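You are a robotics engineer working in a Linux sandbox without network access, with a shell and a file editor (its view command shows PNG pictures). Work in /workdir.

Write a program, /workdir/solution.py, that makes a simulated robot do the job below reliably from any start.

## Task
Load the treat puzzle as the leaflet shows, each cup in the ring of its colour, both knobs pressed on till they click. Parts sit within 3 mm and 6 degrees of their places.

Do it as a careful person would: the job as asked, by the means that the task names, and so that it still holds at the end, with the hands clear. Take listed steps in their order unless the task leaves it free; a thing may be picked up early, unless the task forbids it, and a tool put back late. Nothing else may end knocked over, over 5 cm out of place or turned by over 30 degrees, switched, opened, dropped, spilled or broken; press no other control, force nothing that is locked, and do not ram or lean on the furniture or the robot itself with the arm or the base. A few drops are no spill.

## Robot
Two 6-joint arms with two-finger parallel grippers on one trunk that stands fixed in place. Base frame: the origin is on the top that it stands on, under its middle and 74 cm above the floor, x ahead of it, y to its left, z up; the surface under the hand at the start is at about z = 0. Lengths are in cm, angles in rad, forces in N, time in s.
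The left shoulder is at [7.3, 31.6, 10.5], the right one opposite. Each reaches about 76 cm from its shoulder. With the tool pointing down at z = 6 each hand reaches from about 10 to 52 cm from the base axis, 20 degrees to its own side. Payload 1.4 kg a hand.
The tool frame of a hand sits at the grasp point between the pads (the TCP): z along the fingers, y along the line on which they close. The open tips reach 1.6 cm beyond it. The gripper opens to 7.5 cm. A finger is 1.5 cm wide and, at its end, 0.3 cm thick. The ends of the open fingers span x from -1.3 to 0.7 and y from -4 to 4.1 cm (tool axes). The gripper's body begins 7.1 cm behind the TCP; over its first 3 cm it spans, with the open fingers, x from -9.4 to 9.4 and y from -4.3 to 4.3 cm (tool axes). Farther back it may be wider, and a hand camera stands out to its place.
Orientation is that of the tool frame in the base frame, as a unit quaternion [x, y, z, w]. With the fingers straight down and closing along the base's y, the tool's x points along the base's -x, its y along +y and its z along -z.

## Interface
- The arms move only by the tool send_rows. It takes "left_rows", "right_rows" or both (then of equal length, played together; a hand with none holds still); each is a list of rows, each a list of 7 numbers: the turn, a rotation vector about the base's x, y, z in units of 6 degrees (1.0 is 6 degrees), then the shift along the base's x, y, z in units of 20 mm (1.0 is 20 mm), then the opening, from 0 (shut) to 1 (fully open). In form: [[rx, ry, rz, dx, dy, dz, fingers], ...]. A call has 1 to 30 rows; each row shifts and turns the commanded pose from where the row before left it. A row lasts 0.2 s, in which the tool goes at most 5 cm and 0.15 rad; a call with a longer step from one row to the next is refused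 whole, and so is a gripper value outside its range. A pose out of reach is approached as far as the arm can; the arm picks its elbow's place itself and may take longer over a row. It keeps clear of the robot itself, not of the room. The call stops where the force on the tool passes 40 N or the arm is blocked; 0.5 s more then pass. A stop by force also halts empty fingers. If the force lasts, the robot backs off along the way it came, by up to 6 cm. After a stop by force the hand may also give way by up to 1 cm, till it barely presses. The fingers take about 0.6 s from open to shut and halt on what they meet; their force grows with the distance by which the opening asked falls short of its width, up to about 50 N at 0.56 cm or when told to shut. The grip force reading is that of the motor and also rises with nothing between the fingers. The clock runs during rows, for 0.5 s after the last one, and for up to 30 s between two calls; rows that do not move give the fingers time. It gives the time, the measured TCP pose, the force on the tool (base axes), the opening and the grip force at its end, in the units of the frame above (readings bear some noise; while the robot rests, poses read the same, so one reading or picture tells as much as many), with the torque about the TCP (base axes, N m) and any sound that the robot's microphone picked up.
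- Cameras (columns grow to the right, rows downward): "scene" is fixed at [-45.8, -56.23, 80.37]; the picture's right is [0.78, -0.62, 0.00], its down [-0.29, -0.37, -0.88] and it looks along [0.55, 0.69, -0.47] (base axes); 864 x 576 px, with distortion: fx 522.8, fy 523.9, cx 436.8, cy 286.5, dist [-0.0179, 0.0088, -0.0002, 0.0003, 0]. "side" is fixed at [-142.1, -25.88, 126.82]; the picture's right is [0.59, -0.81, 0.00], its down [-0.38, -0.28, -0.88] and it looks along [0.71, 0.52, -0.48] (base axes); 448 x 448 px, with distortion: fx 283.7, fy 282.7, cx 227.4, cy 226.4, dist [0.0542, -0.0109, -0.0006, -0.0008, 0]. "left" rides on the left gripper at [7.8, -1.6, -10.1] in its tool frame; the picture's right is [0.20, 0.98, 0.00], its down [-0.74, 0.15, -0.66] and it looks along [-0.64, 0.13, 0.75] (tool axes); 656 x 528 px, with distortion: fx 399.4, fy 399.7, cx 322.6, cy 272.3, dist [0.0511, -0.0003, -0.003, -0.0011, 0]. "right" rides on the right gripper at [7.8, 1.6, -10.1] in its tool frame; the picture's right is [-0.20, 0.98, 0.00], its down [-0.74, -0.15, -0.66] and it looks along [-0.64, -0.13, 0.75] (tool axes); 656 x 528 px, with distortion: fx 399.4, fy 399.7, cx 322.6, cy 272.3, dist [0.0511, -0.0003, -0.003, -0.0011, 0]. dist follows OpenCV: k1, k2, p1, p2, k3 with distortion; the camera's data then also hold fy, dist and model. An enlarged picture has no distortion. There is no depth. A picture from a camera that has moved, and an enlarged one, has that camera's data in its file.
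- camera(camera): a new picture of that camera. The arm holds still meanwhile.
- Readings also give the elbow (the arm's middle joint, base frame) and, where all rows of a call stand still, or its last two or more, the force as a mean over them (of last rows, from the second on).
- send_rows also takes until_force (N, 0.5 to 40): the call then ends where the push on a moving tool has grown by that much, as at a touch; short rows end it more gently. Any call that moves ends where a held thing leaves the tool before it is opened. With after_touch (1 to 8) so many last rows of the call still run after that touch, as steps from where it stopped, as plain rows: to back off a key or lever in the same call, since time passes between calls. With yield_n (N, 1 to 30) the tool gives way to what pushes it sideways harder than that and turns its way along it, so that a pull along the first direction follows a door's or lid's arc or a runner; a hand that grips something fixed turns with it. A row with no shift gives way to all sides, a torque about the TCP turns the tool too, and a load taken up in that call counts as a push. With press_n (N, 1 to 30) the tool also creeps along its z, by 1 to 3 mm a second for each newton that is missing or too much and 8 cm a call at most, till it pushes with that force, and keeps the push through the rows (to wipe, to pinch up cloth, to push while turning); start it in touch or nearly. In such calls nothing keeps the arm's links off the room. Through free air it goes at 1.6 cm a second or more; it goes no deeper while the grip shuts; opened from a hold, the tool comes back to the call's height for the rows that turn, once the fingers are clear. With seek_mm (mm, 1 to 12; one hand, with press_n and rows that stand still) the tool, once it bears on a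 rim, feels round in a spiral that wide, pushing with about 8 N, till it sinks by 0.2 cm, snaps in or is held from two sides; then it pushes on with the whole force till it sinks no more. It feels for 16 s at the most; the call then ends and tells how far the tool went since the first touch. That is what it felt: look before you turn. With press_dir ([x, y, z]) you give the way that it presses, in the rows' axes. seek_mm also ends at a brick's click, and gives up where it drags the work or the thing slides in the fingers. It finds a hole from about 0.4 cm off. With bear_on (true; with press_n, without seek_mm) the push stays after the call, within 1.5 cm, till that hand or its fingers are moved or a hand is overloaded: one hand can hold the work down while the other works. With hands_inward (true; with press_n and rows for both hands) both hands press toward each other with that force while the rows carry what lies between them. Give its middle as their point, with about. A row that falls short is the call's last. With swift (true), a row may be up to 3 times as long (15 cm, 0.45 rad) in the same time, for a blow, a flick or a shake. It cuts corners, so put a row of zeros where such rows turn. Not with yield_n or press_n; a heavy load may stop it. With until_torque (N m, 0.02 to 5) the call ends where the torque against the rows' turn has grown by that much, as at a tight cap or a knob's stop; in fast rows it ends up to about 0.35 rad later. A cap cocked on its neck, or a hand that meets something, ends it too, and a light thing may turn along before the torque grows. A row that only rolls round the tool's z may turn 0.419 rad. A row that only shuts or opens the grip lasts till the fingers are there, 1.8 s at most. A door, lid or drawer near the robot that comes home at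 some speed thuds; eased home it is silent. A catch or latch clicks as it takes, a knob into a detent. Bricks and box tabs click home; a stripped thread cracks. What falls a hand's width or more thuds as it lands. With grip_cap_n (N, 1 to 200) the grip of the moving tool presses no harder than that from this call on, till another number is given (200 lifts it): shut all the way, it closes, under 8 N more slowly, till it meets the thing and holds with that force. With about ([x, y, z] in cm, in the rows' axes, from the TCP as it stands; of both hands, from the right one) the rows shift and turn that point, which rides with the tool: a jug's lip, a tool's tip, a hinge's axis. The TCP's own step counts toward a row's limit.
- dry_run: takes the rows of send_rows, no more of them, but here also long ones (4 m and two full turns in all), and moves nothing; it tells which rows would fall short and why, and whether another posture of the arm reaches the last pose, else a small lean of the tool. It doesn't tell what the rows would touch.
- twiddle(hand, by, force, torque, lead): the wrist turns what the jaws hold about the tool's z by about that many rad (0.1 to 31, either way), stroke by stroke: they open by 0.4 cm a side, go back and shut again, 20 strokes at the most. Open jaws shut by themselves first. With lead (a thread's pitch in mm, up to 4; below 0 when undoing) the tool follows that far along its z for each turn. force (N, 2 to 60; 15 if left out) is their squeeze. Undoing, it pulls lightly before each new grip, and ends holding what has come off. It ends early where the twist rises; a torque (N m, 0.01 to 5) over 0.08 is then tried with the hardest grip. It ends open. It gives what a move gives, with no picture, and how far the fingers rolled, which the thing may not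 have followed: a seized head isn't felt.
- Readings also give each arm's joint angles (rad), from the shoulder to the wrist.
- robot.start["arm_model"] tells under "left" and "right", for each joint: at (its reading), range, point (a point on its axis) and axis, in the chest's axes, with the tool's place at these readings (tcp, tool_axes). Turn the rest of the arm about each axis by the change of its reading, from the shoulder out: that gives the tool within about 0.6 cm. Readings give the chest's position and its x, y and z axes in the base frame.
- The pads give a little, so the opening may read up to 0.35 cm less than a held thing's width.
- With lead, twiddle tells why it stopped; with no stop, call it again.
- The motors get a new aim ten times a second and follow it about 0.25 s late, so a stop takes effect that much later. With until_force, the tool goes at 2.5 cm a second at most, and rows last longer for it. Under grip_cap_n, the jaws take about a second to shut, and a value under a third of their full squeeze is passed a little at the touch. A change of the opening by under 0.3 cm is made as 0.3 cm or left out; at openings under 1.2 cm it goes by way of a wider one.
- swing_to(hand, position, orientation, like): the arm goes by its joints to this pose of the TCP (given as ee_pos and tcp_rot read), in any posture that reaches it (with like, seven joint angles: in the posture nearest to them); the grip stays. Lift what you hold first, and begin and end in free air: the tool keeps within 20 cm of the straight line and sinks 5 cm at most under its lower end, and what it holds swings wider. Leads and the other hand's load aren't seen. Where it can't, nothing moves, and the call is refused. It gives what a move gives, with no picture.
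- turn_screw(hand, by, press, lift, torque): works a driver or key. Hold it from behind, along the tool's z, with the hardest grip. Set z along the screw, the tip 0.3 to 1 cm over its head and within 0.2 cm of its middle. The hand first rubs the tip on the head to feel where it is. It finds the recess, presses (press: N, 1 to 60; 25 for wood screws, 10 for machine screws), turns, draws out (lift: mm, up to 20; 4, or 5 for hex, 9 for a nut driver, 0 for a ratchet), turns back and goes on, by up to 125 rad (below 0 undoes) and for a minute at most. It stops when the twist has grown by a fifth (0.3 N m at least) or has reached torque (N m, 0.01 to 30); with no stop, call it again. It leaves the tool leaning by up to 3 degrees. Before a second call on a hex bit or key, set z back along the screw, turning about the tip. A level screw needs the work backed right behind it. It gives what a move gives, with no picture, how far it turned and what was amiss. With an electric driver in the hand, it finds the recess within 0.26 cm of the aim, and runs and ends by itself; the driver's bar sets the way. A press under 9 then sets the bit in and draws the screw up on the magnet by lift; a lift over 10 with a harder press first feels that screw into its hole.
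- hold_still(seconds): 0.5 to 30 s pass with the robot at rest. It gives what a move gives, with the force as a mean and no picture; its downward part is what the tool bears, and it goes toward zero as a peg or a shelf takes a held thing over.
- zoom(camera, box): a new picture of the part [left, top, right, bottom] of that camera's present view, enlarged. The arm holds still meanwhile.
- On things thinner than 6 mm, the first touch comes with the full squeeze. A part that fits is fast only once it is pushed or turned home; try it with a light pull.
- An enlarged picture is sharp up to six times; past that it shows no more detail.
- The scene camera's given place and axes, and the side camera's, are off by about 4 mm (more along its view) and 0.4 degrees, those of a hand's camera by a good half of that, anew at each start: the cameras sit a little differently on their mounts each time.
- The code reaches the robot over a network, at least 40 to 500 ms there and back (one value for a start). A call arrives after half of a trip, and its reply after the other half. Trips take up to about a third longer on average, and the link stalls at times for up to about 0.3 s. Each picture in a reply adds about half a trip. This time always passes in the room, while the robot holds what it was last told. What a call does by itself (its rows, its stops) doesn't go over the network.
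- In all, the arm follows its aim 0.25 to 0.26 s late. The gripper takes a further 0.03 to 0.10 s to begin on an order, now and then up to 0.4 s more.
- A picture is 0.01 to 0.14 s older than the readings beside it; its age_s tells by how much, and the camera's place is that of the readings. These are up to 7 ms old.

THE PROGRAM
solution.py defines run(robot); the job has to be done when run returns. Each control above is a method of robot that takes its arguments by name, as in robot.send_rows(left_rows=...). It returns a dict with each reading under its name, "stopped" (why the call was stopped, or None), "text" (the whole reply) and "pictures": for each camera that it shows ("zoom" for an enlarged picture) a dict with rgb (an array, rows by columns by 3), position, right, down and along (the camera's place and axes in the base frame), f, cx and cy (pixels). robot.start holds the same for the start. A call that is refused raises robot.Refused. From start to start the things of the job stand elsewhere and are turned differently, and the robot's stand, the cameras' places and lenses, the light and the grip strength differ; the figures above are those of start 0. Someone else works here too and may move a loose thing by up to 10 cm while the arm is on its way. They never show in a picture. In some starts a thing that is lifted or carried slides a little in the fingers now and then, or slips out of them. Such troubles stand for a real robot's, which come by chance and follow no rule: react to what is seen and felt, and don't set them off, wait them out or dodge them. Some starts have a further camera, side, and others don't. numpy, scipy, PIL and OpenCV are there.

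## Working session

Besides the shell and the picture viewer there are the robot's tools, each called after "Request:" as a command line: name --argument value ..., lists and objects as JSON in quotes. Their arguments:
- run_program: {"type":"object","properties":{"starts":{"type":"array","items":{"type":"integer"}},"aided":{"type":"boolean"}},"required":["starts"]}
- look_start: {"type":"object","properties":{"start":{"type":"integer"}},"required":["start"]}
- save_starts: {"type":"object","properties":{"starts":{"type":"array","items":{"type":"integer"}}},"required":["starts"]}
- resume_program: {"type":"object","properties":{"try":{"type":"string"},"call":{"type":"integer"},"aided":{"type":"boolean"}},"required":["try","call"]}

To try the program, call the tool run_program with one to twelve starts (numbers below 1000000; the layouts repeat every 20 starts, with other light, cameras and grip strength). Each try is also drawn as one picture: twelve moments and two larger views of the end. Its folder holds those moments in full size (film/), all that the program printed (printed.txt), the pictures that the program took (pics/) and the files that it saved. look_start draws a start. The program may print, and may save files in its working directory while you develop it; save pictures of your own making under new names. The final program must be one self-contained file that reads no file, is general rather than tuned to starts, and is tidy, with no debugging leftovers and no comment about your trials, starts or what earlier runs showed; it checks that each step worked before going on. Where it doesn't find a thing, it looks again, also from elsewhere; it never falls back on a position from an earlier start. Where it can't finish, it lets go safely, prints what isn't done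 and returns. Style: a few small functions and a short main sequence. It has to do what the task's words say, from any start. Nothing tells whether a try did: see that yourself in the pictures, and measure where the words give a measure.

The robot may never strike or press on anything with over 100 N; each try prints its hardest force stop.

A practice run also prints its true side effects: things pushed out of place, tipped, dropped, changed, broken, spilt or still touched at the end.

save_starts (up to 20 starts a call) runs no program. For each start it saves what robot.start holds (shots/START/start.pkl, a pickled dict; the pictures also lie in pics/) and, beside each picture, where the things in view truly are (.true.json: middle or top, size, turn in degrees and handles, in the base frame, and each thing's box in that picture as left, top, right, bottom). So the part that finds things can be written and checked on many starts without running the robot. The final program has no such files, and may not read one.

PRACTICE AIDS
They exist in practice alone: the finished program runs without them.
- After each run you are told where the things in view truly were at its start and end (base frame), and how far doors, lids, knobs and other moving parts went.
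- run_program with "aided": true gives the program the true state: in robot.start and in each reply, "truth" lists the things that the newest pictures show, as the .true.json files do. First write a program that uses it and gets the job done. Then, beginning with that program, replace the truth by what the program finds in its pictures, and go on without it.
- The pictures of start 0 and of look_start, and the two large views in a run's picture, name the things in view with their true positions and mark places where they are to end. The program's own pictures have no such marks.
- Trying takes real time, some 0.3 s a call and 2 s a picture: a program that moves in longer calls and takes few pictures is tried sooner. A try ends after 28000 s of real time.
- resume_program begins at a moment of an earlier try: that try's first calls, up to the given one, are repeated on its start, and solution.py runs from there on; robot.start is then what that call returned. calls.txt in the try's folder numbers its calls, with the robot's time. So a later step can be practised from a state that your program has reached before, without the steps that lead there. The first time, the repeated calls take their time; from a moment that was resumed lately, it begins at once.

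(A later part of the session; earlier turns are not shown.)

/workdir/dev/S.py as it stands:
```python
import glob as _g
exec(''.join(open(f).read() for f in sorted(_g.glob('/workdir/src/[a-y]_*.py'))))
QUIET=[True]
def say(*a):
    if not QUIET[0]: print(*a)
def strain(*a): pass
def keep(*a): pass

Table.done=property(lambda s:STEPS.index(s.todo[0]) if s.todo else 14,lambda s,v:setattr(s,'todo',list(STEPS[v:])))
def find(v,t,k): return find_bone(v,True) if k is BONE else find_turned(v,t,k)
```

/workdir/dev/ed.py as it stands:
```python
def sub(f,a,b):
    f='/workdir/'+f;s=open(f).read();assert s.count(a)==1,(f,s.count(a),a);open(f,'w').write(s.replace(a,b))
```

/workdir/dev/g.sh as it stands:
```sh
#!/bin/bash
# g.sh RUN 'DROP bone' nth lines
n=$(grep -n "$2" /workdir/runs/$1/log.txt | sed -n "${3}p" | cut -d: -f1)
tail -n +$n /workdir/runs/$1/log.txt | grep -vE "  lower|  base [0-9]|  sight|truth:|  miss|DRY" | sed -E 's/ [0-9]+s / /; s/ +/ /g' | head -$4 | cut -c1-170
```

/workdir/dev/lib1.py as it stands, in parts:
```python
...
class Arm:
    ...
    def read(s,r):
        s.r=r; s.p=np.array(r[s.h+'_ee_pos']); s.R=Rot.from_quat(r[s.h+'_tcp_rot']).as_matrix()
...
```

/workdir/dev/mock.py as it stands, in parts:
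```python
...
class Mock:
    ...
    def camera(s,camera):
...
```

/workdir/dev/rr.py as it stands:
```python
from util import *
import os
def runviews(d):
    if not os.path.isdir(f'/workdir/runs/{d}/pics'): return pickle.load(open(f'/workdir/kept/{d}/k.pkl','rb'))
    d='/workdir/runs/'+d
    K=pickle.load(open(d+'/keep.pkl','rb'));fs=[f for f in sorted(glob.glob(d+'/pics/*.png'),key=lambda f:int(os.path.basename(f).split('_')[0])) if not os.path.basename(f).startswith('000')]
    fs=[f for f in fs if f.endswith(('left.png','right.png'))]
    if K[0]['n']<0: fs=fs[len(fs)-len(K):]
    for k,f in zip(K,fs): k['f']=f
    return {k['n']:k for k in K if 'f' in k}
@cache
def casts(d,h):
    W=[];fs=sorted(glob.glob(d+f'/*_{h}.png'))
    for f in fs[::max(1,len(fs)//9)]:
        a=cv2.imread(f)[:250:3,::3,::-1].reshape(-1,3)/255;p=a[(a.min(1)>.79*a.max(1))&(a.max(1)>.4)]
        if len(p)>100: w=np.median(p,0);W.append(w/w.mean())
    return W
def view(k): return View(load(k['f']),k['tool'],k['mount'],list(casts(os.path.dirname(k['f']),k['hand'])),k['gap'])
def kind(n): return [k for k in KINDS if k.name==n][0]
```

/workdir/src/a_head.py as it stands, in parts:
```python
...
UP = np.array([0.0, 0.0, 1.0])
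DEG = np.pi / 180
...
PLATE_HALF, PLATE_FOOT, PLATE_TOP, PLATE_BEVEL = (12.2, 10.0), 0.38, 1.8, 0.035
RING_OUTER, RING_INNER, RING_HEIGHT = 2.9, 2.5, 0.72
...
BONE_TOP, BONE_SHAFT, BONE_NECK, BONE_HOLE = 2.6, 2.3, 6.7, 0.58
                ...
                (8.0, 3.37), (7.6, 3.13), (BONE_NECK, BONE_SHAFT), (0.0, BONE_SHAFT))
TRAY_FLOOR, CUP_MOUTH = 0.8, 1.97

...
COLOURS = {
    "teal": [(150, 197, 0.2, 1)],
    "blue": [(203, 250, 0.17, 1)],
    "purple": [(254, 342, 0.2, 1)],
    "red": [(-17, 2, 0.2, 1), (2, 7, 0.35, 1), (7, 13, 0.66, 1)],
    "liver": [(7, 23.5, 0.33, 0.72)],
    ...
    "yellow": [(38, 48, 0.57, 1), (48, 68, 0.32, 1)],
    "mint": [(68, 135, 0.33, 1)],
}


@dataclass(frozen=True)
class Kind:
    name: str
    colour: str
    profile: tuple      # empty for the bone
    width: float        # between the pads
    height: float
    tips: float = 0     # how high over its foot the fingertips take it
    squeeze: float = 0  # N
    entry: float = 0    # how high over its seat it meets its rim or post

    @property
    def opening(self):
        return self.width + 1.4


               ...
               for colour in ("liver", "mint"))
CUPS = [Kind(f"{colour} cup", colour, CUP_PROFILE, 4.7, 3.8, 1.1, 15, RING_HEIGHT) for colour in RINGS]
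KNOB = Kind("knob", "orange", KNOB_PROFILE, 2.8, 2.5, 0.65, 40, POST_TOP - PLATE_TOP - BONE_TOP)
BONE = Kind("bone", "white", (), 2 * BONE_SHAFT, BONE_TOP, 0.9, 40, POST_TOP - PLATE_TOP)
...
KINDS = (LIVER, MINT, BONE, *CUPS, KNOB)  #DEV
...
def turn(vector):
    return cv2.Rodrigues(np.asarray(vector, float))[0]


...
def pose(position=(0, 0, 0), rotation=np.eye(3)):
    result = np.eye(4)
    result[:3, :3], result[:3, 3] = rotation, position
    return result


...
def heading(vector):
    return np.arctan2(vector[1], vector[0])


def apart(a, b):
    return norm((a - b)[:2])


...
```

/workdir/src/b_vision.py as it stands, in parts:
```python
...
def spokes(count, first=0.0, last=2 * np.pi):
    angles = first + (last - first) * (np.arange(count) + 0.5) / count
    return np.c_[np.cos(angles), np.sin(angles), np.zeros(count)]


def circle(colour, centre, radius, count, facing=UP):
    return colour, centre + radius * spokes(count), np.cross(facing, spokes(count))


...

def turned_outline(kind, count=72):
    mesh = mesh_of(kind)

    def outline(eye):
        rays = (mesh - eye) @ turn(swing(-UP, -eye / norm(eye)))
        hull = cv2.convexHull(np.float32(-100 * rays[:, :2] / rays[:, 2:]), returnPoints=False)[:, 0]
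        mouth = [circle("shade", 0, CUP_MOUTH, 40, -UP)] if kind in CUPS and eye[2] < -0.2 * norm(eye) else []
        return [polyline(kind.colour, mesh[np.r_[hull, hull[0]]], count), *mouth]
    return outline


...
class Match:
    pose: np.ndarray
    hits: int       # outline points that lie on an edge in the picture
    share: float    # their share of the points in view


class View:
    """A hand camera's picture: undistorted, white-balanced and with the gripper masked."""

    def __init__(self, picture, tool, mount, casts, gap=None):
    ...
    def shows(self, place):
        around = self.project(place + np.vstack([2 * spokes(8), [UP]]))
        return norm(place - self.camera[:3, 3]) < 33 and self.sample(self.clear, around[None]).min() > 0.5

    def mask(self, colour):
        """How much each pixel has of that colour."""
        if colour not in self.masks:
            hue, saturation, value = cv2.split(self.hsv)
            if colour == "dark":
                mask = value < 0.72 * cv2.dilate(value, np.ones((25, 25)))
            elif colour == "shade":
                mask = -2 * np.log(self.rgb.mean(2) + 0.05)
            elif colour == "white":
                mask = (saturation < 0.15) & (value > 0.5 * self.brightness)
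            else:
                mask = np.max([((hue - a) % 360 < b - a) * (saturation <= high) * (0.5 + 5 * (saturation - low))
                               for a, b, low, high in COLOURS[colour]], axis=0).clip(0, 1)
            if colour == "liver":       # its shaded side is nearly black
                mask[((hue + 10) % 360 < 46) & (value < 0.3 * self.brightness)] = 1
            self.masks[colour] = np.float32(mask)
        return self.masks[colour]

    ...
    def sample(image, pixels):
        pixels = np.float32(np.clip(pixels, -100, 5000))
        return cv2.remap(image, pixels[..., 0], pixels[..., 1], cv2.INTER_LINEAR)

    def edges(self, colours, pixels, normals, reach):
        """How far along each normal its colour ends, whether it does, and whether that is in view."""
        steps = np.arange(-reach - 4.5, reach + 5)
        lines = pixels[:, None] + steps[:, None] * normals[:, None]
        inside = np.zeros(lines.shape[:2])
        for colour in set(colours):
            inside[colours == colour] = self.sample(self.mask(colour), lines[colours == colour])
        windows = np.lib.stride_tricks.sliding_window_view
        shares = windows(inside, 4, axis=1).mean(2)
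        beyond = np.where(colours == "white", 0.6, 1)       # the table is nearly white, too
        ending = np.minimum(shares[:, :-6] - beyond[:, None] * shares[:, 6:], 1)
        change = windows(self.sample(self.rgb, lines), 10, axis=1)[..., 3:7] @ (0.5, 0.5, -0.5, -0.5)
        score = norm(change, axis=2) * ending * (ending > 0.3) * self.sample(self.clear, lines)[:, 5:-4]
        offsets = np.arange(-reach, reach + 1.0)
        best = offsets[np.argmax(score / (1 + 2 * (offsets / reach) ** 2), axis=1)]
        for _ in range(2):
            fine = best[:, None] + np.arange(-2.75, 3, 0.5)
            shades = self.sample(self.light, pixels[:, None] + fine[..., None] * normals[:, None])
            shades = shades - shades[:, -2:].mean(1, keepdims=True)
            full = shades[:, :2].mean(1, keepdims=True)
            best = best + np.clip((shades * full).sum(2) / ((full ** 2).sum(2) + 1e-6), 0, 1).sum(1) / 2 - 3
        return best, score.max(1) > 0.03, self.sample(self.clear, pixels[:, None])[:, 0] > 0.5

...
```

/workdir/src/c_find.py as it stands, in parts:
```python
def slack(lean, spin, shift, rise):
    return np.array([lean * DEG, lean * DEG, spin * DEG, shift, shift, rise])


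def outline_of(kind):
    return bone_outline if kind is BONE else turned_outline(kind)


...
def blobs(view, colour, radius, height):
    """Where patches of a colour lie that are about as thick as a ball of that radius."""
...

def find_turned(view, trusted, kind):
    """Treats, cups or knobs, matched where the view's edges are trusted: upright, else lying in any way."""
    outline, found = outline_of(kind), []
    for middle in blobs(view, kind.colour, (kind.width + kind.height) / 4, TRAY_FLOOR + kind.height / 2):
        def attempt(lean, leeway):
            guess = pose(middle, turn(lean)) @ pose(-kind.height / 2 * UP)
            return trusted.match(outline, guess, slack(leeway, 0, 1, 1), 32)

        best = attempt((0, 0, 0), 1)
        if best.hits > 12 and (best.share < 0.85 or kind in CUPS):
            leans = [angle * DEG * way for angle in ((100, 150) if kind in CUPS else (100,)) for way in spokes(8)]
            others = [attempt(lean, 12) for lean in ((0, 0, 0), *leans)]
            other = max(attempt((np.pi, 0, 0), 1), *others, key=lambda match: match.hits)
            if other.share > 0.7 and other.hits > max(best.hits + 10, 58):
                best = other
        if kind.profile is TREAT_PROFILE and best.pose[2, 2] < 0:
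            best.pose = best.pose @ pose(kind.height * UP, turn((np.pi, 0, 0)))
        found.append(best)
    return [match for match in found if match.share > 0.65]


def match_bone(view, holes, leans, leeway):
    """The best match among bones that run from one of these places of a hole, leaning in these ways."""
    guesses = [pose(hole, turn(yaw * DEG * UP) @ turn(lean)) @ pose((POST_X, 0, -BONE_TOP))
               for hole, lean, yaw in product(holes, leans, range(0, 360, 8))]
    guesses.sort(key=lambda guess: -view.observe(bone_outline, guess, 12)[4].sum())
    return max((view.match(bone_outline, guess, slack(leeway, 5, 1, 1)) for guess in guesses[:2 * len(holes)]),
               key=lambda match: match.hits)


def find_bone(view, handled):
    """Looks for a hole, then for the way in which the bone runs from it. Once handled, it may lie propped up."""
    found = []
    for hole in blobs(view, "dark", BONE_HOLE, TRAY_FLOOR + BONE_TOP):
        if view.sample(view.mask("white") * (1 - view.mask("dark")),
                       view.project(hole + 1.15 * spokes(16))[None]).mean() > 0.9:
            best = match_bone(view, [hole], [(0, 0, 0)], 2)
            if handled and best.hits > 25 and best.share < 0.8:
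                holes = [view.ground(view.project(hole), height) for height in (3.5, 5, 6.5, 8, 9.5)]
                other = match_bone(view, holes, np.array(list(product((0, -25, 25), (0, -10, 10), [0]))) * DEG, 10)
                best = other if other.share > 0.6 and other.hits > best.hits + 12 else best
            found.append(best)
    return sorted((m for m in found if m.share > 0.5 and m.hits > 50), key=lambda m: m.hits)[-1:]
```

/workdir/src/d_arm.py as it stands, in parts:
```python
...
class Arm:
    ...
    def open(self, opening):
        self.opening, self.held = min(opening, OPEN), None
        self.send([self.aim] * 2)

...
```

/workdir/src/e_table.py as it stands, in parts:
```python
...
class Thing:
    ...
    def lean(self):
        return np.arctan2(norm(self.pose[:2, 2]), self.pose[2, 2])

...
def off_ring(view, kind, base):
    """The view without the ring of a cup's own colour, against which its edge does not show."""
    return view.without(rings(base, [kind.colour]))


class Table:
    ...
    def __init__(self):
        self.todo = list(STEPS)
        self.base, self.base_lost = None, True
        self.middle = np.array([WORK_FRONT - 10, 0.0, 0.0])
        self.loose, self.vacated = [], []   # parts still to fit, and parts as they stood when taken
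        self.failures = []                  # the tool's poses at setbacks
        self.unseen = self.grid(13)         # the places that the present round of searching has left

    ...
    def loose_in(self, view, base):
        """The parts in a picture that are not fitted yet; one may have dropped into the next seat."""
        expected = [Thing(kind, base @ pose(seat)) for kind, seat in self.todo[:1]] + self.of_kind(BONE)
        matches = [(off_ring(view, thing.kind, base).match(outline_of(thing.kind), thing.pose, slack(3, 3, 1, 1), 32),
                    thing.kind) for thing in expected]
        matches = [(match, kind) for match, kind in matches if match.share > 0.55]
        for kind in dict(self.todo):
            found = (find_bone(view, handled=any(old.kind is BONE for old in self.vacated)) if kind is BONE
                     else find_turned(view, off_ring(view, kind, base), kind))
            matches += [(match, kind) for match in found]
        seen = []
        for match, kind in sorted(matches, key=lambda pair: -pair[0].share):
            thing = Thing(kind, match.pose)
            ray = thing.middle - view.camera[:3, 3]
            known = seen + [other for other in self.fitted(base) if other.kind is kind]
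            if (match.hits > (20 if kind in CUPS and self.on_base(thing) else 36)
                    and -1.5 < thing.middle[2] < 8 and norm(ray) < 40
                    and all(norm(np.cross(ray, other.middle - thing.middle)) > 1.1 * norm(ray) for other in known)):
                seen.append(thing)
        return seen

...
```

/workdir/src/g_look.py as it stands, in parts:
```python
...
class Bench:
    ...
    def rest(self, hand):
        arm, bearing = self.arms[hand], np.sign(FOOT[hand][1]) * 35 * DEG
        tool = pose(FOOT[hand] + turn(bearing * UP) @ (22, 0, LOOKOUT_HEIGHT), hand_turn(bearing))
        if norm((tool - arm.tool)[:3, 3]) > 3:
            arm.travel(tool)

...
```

View /tmp/a.png

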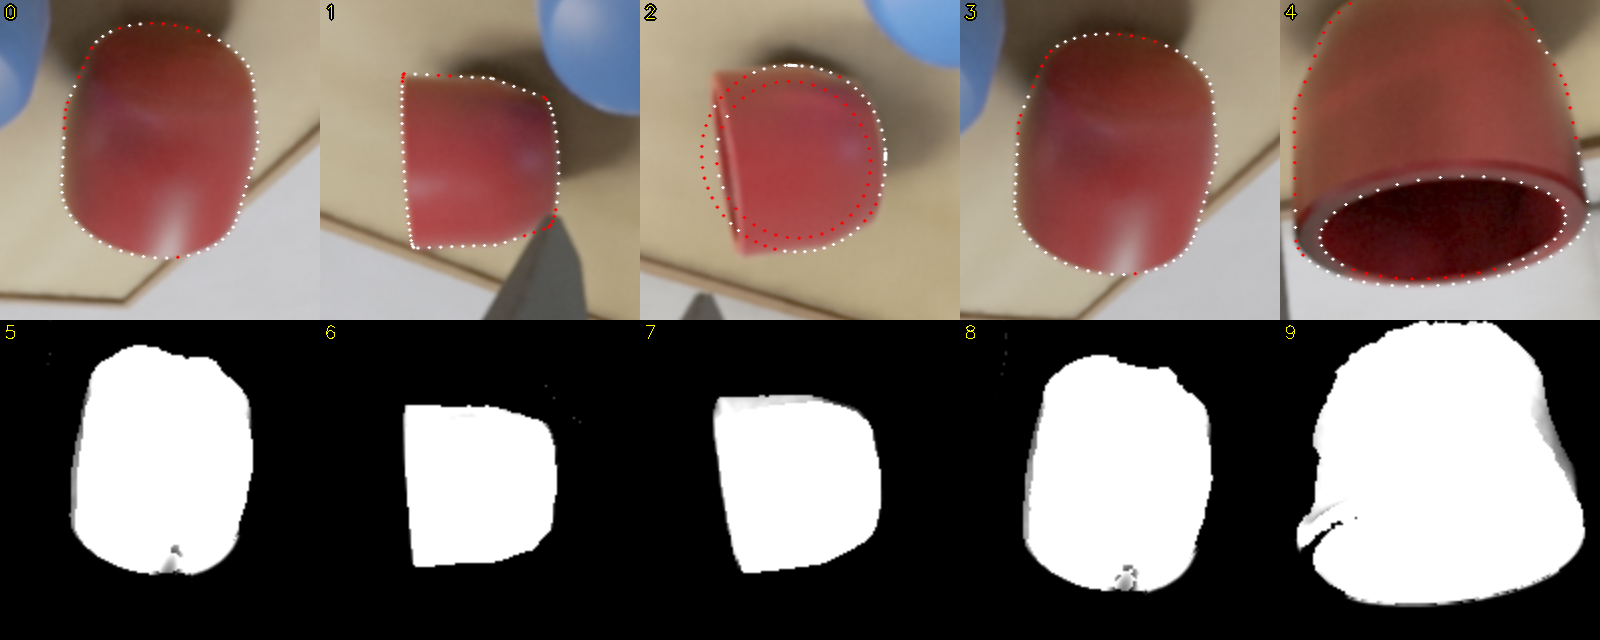

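```bash
cd /workdir/dev; cat > q.py <<'E'
from ed import sub
sub('src/a_head.py','TRAY_FLOOR, CUP_MOUTH = 0.8, 1.97','TRAY_FLOOR = 0.8')
sub('src/a_head.py','''    "mint": [(68, 135, 0.33, 1)],
}
''','''    "mint": [(68, 135, 0.33, 1)],
}
EDGE_COLOURS = {**COLOURS, "red": COLOURS["red"] + [(7, 21, 0.5, 1)]}       # a glossy wall mirrors the tray
''')
sub('src/a_head.py','''it meets its rim or post
''','''it meets its rim or post
    mouth: float = 0    # the radius of the hollow in its foot
''')
sub('src/a_head.py','15, RING_HEIGHT) for','15, RING_HEIGHT, 1.97) for')
sub('src/a_head.py','POST_TOP - PLATE_TOP - BONE_TOP)','POST_TOP - PLATE_TOP - BONE_TOP, 0.55)')
sub('src/b_vision.py','def turned_outline(kind, count=72):','def turned_outline(kind, count=72, hollow=False):')
sub('src/b_vision.py','[circle("shade", 0, CUP_MOUTH, 40, -UP)] if kind in CUPS and eye[2]','[circle("shade", 0, kind.mouth, 30, -UP)] if hollow and eye[2]')
sub('src/b_vision.py','''    share: float    # their share of the points in view
''','''    share: float    # their share of the points in view

    @property
    def score(self):
        return self.hits * np.sqrt(self.share)
''')
sub('src/b_vision.py','''    def mask(self, colour):
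        """How much each pixel has of that colour."""
        if colour not in self.masks:
''','''    def mask(self, colour, edge=False):
        """How much each pixel has of that colour."""
        if (colour, edge) not in self.masks:
''')
sub('src/b_vision.py','''                mask = np.max([((hue - a) % 360 < b - a) * (saturation <= high) * (0.5 + 5 * (saturation - low))
                               for a, b, low, high in COLOURS[colour]], axis=0).clip(0, 1)
''','''                mask = np.max([((hue - a) % 360 < b - a) * (saturation <= high) * (0.5 + 5 * (saturation - low))
                               for a, b, low, high in (EDGE_COLOURS if edge else COLOURS)[colour]], 0).clip(0, 1)
''')
sub('src/b_vision.py','''            self.masks[colour] = np.float32(mask)
        return self.masks[colour]''','''            self.masks[colour, edge] = np.float32(mask)
        return self.masks[colour, edge]''')
sub('src/b_vision.py','self.sample(self.mask(colour), lines','self.sample(self.mask(colour, edge=True), lines')
sub('src/c_find.py','else turned_outline(kind)\n','else turned_outline(kind, hollow=kind.mouth > 0)\n')
s=open('/workdir/src/c_find.py').read()
a=s.index('def find_turned(');b=s.index('def match_bone(')
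new='''def match_turned(view, kind, middle, lean, leeway):
    """Matches a treat, cup or knob first by its silhouette, then with its mouth, which tells its ends apart."""
    guess = pose(middle, turn(lean)) @ pose(-kind.height / 2 * UP)
    match = view.match(turned_outline(kind), guess, slack(leeway, 0, 1, 1), 32)
    if kind.mouth:
        return view.match(outline_of(kind), match.pose, slack(leeway / 3, 0, 0.3, 0.3), 5)
    if match.pose[2, 2] < 0:
        match.pose = match.pose @ pose(kind.height * UP, turn((np.pi, 0, 0)))
    return match


def find_turned(view, trusted, kind, upset):
    """Treats, cups or knobs, matched where the view's edges are trusted. Once upset, they may lie in any way."""
    found = []
    for middle in blobs(view, kind.colour, (kind.width + kind.height) / 4, TRAY_FLOOR + kind.height / 2):
        best = match_turned(trusted, kind, middle, (0, 0, 0), 1)
        if upset and best.hits > 6:
            angles = (60, 105, 150) if kind in CUPS else (50, 90)
            leans = [((np.pi, 0, 0), 1), ((0, 0, 0), 12)] + [(a * DEG * way, 12) for a in angles for way in spokes(8)]
            other = max((match_turned(trusted, kind, middle, *lean) for lean in leans), key=lambda m: m.score)
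            if other.score > max(best.score + 8, 46):
                best = other
        found.append(best)
    return [match for match in found if match.share > 0.62]


'''
open('/workdir/src/c_find.py','w').write(s[:a]+new+s[b:])
sub('src/c_find.py','def find_bone(view, handled):','def find_bone(view, upset):')
sub('src/c_find.py','Once handled, it','Once upset, it')
sub('src/c_find.py','if handled and best','if upset and best')
sub('src/e_table.py','''            found = (find_bone(view, handled=any(old.kind is BONE for old in self.vacated)) if kind is BONE
                     else find_turned(view, off_ring(view, kind, base), kind))
''','''            found = (find_bone(view, kind is self.upset) if kind is BONE
                     else find_turned(view, off_ring(view, kind, base), kind, kind is self.upset))
''')
sub('src/e_table.py','''        self.failures = [] ''','''        self.upset = None                   # the kind of part that may have fallen over
        self.failures = [] ''')
for f in('S.py','hooks.py'): sub('dev/'+f,'find_turned(v,t,k)','find_turned(v,t,k,True)')
E
python3 q.py; cat > v1.py <<'E'
"""v1.py RUN kind from to: found lean against the true tilt, in views with the hand high and empty"""
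from rr import *
import sys,time
for spec in sys.argv[1:]:
    run,name,a,b=spec.split(',');kd=[k for k in KINDS if k.name.startswith(name)][0];o=[];t0=time.time();c=0
    for n,k in runviews(run).items():
        if not int(a)<=n<=int(b) or k['held'] or k['tool'][2,3]<9: continue
        v=view(k);T=[t for t in k['truth'] if ('hiding' if kd in CUPS else kd.name) in t['name']];F=find(v,v,kd);c+=1
        for t in T:
            f=[m for m in F if apart(Thing(kd,m.pose).middle,np.array(t['centre']))<3.5]
            if f:
                m=min(f,key=lambda m:apart(Thing(kd,m.pose).middle,np.array(t['centre'])));th=Thing(kd,m.pose)
                if t['tilt']>15 or th.lean>.2: o.append(f"{n}:{t['tilt']}/{th.lean/DEG:.0f},h{heading(m.pose[:,2])/DEG:.0f},s{m.score:.0f}"+'!!'*int(abs(th.lean/DEG-t['tilt'])>15))
            elif t['tilt']>15 and v.shows(np.array(t['centre'])): o.append(f"{n}:{t['tilt']}/MISS")
    print(spec,f'{(time.time()-t0)/max(c,1):.1f}s',' '.join(o),flush=True)
E
(python3 v1.py 026_start40,red,378,700 026_start46,red,380,520 >/tmp/o1 & python3 v1.py 026_start46,knob,850,1100 026_start42,knob,560,740 026_start52,knob,450,760 > /tmp/o2; wait; cat /tmp/o1 /tmp/o2)
```

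```text
026_start40,red,378,700 0.9s 388:180/178,h113,s99 395:180/179,h55,s92 410:180/180,h55,s74 414:180/179,h66,s90 418:180/180,h106,s89 422:180/180,h112,s92 438:180/180,h76,s73 442:180/180,h97,s87 457:180/180,h-173,s74 461:180/179,h114,s87 491:108/108,h108,s72 495:108/110,h108,s69 499:108/111,h108,s66 505:108/112,h104,s62 508:108/109,h106,s72 519:108/114,h105,s65 532:108/108,h108,s87 536:108/108,h108,s86 540:108/111,h107,s63 560:180/179,h-44,s83 569:180/180,h171,s87 573:180/179,h-142,s96 598:108/108,h114,s98 602:108/109,h113,s69
026_start46,red,380,520 0.9s 383:108/110,h179,s66 387:108/110,h180,s65 391:108/110,h180,s66 395:108/110,h179,s71 399:108/110,h180,s69 403:108/105,h180,s63 407:108/105,h179,s59 411:108/105,h179,s63 433:105/MISS 438:105/MISS 449:105/MISS 453:105/MISS 482:107/105,h-48,s101 488:107/105,h-51,s72
026_start46,knob,850,1100 0.4s 958:90/48,h-128,s68!! 962:90/92,h-52,s93 966:90/91,h-52,s102 970:90/86,h-50,s72 995:90/87,h-120,s72 999:90/89,h-121,s72 1003:90/90,h-121,s72 1007:90/87,h-120,s72 1011:90/87,h-120,s71 1015:90/13,h-79,s72!! 1019:90/89,h-121,s72 1023:90/87,h-120,s71 1027:90/87,h-120,s71 1031:90/89,h-121,s72 1035:90/90,h-121,s72 1039:90/86,h-120,s72 1062:90/84,h92,s68 1067:90/92,h92,s63 1071:90/91,h92,s63 1076:90/80,h92,s69 1080:90/82,h93,s68 1085:90/93,h92,s60
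026_start42,knob,560,740 0.8s 613:0/18,h-65,s52!! 627:54/53,h-8,s69 631:54/63,h124,s52 635:54/41,h-11,s53 642:54/54,h-14,s63 647:54/59,h-12,s71 651:54/61,h-12,s71 655:54/36,h-13,s51!! 659:54/36,h-11,s55!! 666:54/49,h-17,s66 671:54/54,h-10,s49 675:54/54,h-9,s47 679:54/53,h-9,s72 683:54/48,h-7,s66 687:54/48,h-7,s72 691:54/54,h-9,s71 695:54/54,h-9,s71 699:54/50,h-7,s66 703:54/49,h-7,s68 707:54/54,h-8,s71 711:54/54,h-9,s71 715:54/48,h-6,s68 719:54/49,h-5,s65 723:54/54,h-8,s71 727:54/53,h-9,s68 731:54/49,h-7,s71
026_start52,knob,450,760 0.3s 624:90/91,h-79,s69 628:90/60,h100,s63!! 651:90/87,h-133,s72 655:90/87,h-132,s69 659:90/86,h-132,s69 663:90/88,h-132,s72 667:90/90,h-132,s72 671:90/86,h-132,s66
```

```bash
cd /workdir/dev; cat > q.py <<'E'
from ed import sub
sub('src/c_find.py','''            angles = (60, 105, 150) if kind in CUPS else (50, 90)
            leans = [((np.pi, 0, 0), 1), ((0, 0, 0), 12)] + [(a * DEG * way, 12) for a in angles for way in spokes(8)]
            other = max((match_turned(trusted, kind, middle, *lean) for lean in leans), key=lambda m: m.score)
''','''            other = match_fallen(trusted, kind, middle)
''')
sub('src/c_find.py','''def find_turned(''','''def match_fallen(view, kind, middle):
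    """The best match at any lean; in doubt, one at which such a part comes to rest."""
    rests = (107, 151) if kind in CUPS else (90,)
    leans = [(0, 0, 0)] + [angle * DEG * way for angle in (55, *rests) for way in spokes(8)]
    matches = [match_turned(view, kind, middle, lean, 12) for lean in leans]
    return max(match_turned(view, kind, middle, (np.pi, 0, 0), 1), *matches,
               key=lambda m: m.score + 8 * any(abs(lean_of(m.pose) / DEG - rest) < 11 for rest in (*rests, 180)))


def find_turned(''')
sub('src/a_head.py','''def apart(a, b):''','''def lean_of(frame):
    return np.arctan2(norm(frame[:2, 2]), frame[2, 2])


def apart(a, b):''')
sub('src/e_table.py','return np.arctan2(norm(self.pose[:2, 2]), self.pose[2, 2])','return lean_of(self.pose)')
E
python3 q.py; cat > v2.py <<'E'
"""false leans in normal runs, for the kind of the step at hand"""
from rr import *
import sys,re
for run in sys.argv[1:]:
    K=runviews(run);L=open(f'../runs/{run}/log.txt').read();P=[(int(a),b) for a,b in re.findall(r'#(\d+) \d+s PLAN (.*?) (?:True|False)',L)];S_=[int(a) for a in re.findall(r'#(\d+) \d+s +seen',L)];o=[];c=0;low=[]
    for n in S_:
        nm=[b for a,b in P if a<n+8]
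        if not nm or nm[-1]=='bone' or K[n]['held']: continue
        kd=kind(nm[-1]);v=view(K[n])
        for m in find(v,v,kd):
            th=Thing(kd,m.pose)
            if m.hits>36 and -1.5<th.middle[2]<8 and norm(th.middle-v.camera[:3,3])<40:
                c+=1
                if th.lean>.1: u=match_turned(v,kd,th.middle,(0,0,0),1);o.append(f'{n}:{kd.colour}{th.middle.round()} {th.lean/DEG:.0f} s{m.score:.0f}/{u.score:.0f}')
    print(run,c,o,flush=True)
E
(python3 v2.py 024_start203 024_start205 024_start207 024_start209 >/tmp/o1 & python3 v2.py 024_start213 024_start214 024_start216 024_start218 > /tmp/o2; wait; cat /tmp/o1 /tmp/o2); python3 v1.py 026_start46,knob,950,1016 026_start52,knob,620,630; python3 c6.py 026_start46 383 399 433 449; ./g.sh 026_start46 'DROP red' 1 40 | grep -v TRUE
```

```text
024_start203 38 ['123:mint[40. 42.  2.] 60 s55/39', '227:mint[37. 20.  3.] 79 s62/52', '271:mint[23.  9.  3.] 48 s71/28', '271:mint[36.  9.  3.] 80 s68/51', '274:mint[36. 19.  3.] 69 s66/49', '277:mint[23. 18.  4.] 42 s69/55', '277:mint[36. 18.  3.] 73 s66/58', '277:mint[36.  8.  3.] 63 s63/55', '484:blue[36. 18.  4.] 120 s58/29']
024_start205 39 ['18:liver[29. 51.  1.] 58 s53/42', '242:mint[22. 18.  2.] 36 s65/56', '242:mint[31. 20.  3.] 72 s68/59', '242:mint[34.  7.  2.] 50 s66/53', '245:mint[22. 18.  3.] 72 s68/55', '537:orange[19. 11.  6.] 24 s62/51']
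024_start207 40 ['258:mint[26.  9.  3.] 75 s69/56', '258:mint[33. 22.  3.] 78 s64/50', '261:mint[35. 10.  3.] 79 s60/51', '264:mint[24. 21.  3.] 67 s68/49', '267:mint[33. 22.  3.] 86 s65/58', '267:mint[25.  8.  4.] 41 s71/52', '267:mint[35.  9.  2.] 82 s50/40', '270:mint[33. 22.  3.] 64 s62/53', '270:mint[34. 10.  4.] 35 s69/51', '274:mint[36.  8.  2.] 54 s60/49']
024_start209 35 ['17:liver[40. 36.  2.] 82 s65/53', '145:mint[34. 33.  1.] 60 s68/58', '284:mint[25. 16.  3.] 69 s69/56', '284:mint[26.  3.  2.] 48 s62/45', '287:mint[16.  3.  4.] 46 s63/56', '290:mint[17. 16.  3.] 49 s72/49']
024_start213 38 ['260:mint[25. 17.  3.] 42 s68/58', '260:mint[20.  5.  3.] 54 s71/65', '260:mint[28.  2.  3.] 83 s52/41', '263:mint[33. 14.  4.] 36 s71/59', '263:mint[28.  2.  3.] 86 s62/52', '266:mint[20.  5.  3.] 46 s65/56', '270:mint[20.  6.  3.] 88 s71/59']
024_start214 28 ['97:liver[19. 64.  2.] 65 s56/48', '400:blue[21. 16.  1.] 175 s52/37', '400:blue[31. 16.  2.] 51 s60/8', '559:orange[18. 24.  6.] 15 s59/50']
024_start216 30 ['34:liver[31. 21.  2.] 56 s71/56', '38:liver[28. 30.  3.] 36 s72/59', '107:liver[41. 24.  2.] 46 s59/48', '200:mint[37. 37.  1.] 27 s72/59', '291:mint[32. -9.  4.] 17 s63/56']
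024_start218 25 ['261:mint[26. -0.  3.] 63 s63/21', '261:mint[39. -1.  3.] 80 s66/53']
026_start46,knob,950,1016 0.5s 958:90/90,h-51,s66 962:90/92,h-52,s93 966:90/91,h-52,s102 970:90/82,h-49,s72 995:90/82,h-119,s72 999:90/89,h-121,s72 1003:90/90,h-121,s72 1007:90/87,h-120,s72 1011:90/87,h-120,s71 1015:90/88,h-121,s72
026_start52,knob,620,630 0.7s 624:90/89,h-79,s69 628:90/91,h-80,s60
#371 DROP red cup [30.4 15.6 10.3]
#371 SETBACK test drop of the red cup
#375 seen left blue[27.2 4.9 0.6] red [38.5 12.8 2.3]L-0.29
#377 PLAN red cup False left 40.2 tilt -45 [35.8 12.9 2.7] -1 [36.8 2.7 3.9] -145 tilt 43
#379 seen left red [39.3 12.3 2.1]L-0.32
#379 SETBACK the red cup needs another grip
#383 seen left red [39.3 12.4 2.2]L-0.33
#385 PLAN red cup False left 46.4 tilt -36 [36.8 12.4 2.6] -1 [36.8 2.7 4.2] -145 tilt 43
#387 seen left red [37.6 12.5 0.1]
#387 SETBACK the red cup needs another grip
#391 seen left red [37.6 12.4 0.1]
#393 PLAN red cup True left 0.4 tilt 0 [37.6 12.4 2.8] -90 [26.9 30.8 4.5] -11 tilt 0
#395 seen left blue[26.8 4.9 0.7] red [38.1 12.7 2.7]L-0.34
#395 SETBACK the red cup needs another grip
#399 seen left blue[26.9 4.9 0.6] red [38.1 12.8 2.7]L-0.33
#401 PLAN red cup False left 25.3 tilt 0 [36.3 12.8 3.4] 0 [36.7 9.7 4.5] 6 tilt 1
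#403 seen left red [38.5 12.4 2.7]L-0.25
#403 SETBACK the red cup needs another grip
#407 seen left red [38.4 12.4 2.7]L-0.25
#409 PLAN red cup False left 21.1 tilt 0 [36.6 12.4 3.5] -21 [36.7 9.7 4.5] -54 tilt 2
#411 seen left red [38.3 12.3 2.7]L-0.25
#414 pick [ 0.6 -0.5 -1.1] 63 0.88
#416 pick [ 0.6 -0.3 0.1] 46 0.68
#418 open [0.6 0.7 1.3] 5.98
#419 shut [1.2 2. 0.9] 4.91
#433 seen left red [32.9 11.5 3.7]L-0.99
#436 PLAN red cup False right 9.9 tilt -45 [33.5 10.6 2.7] 119 [38.4 -8.4 4.1] 126 tilt 22
#438 seen right red [33. 10.6 3.3]L-1.00
```

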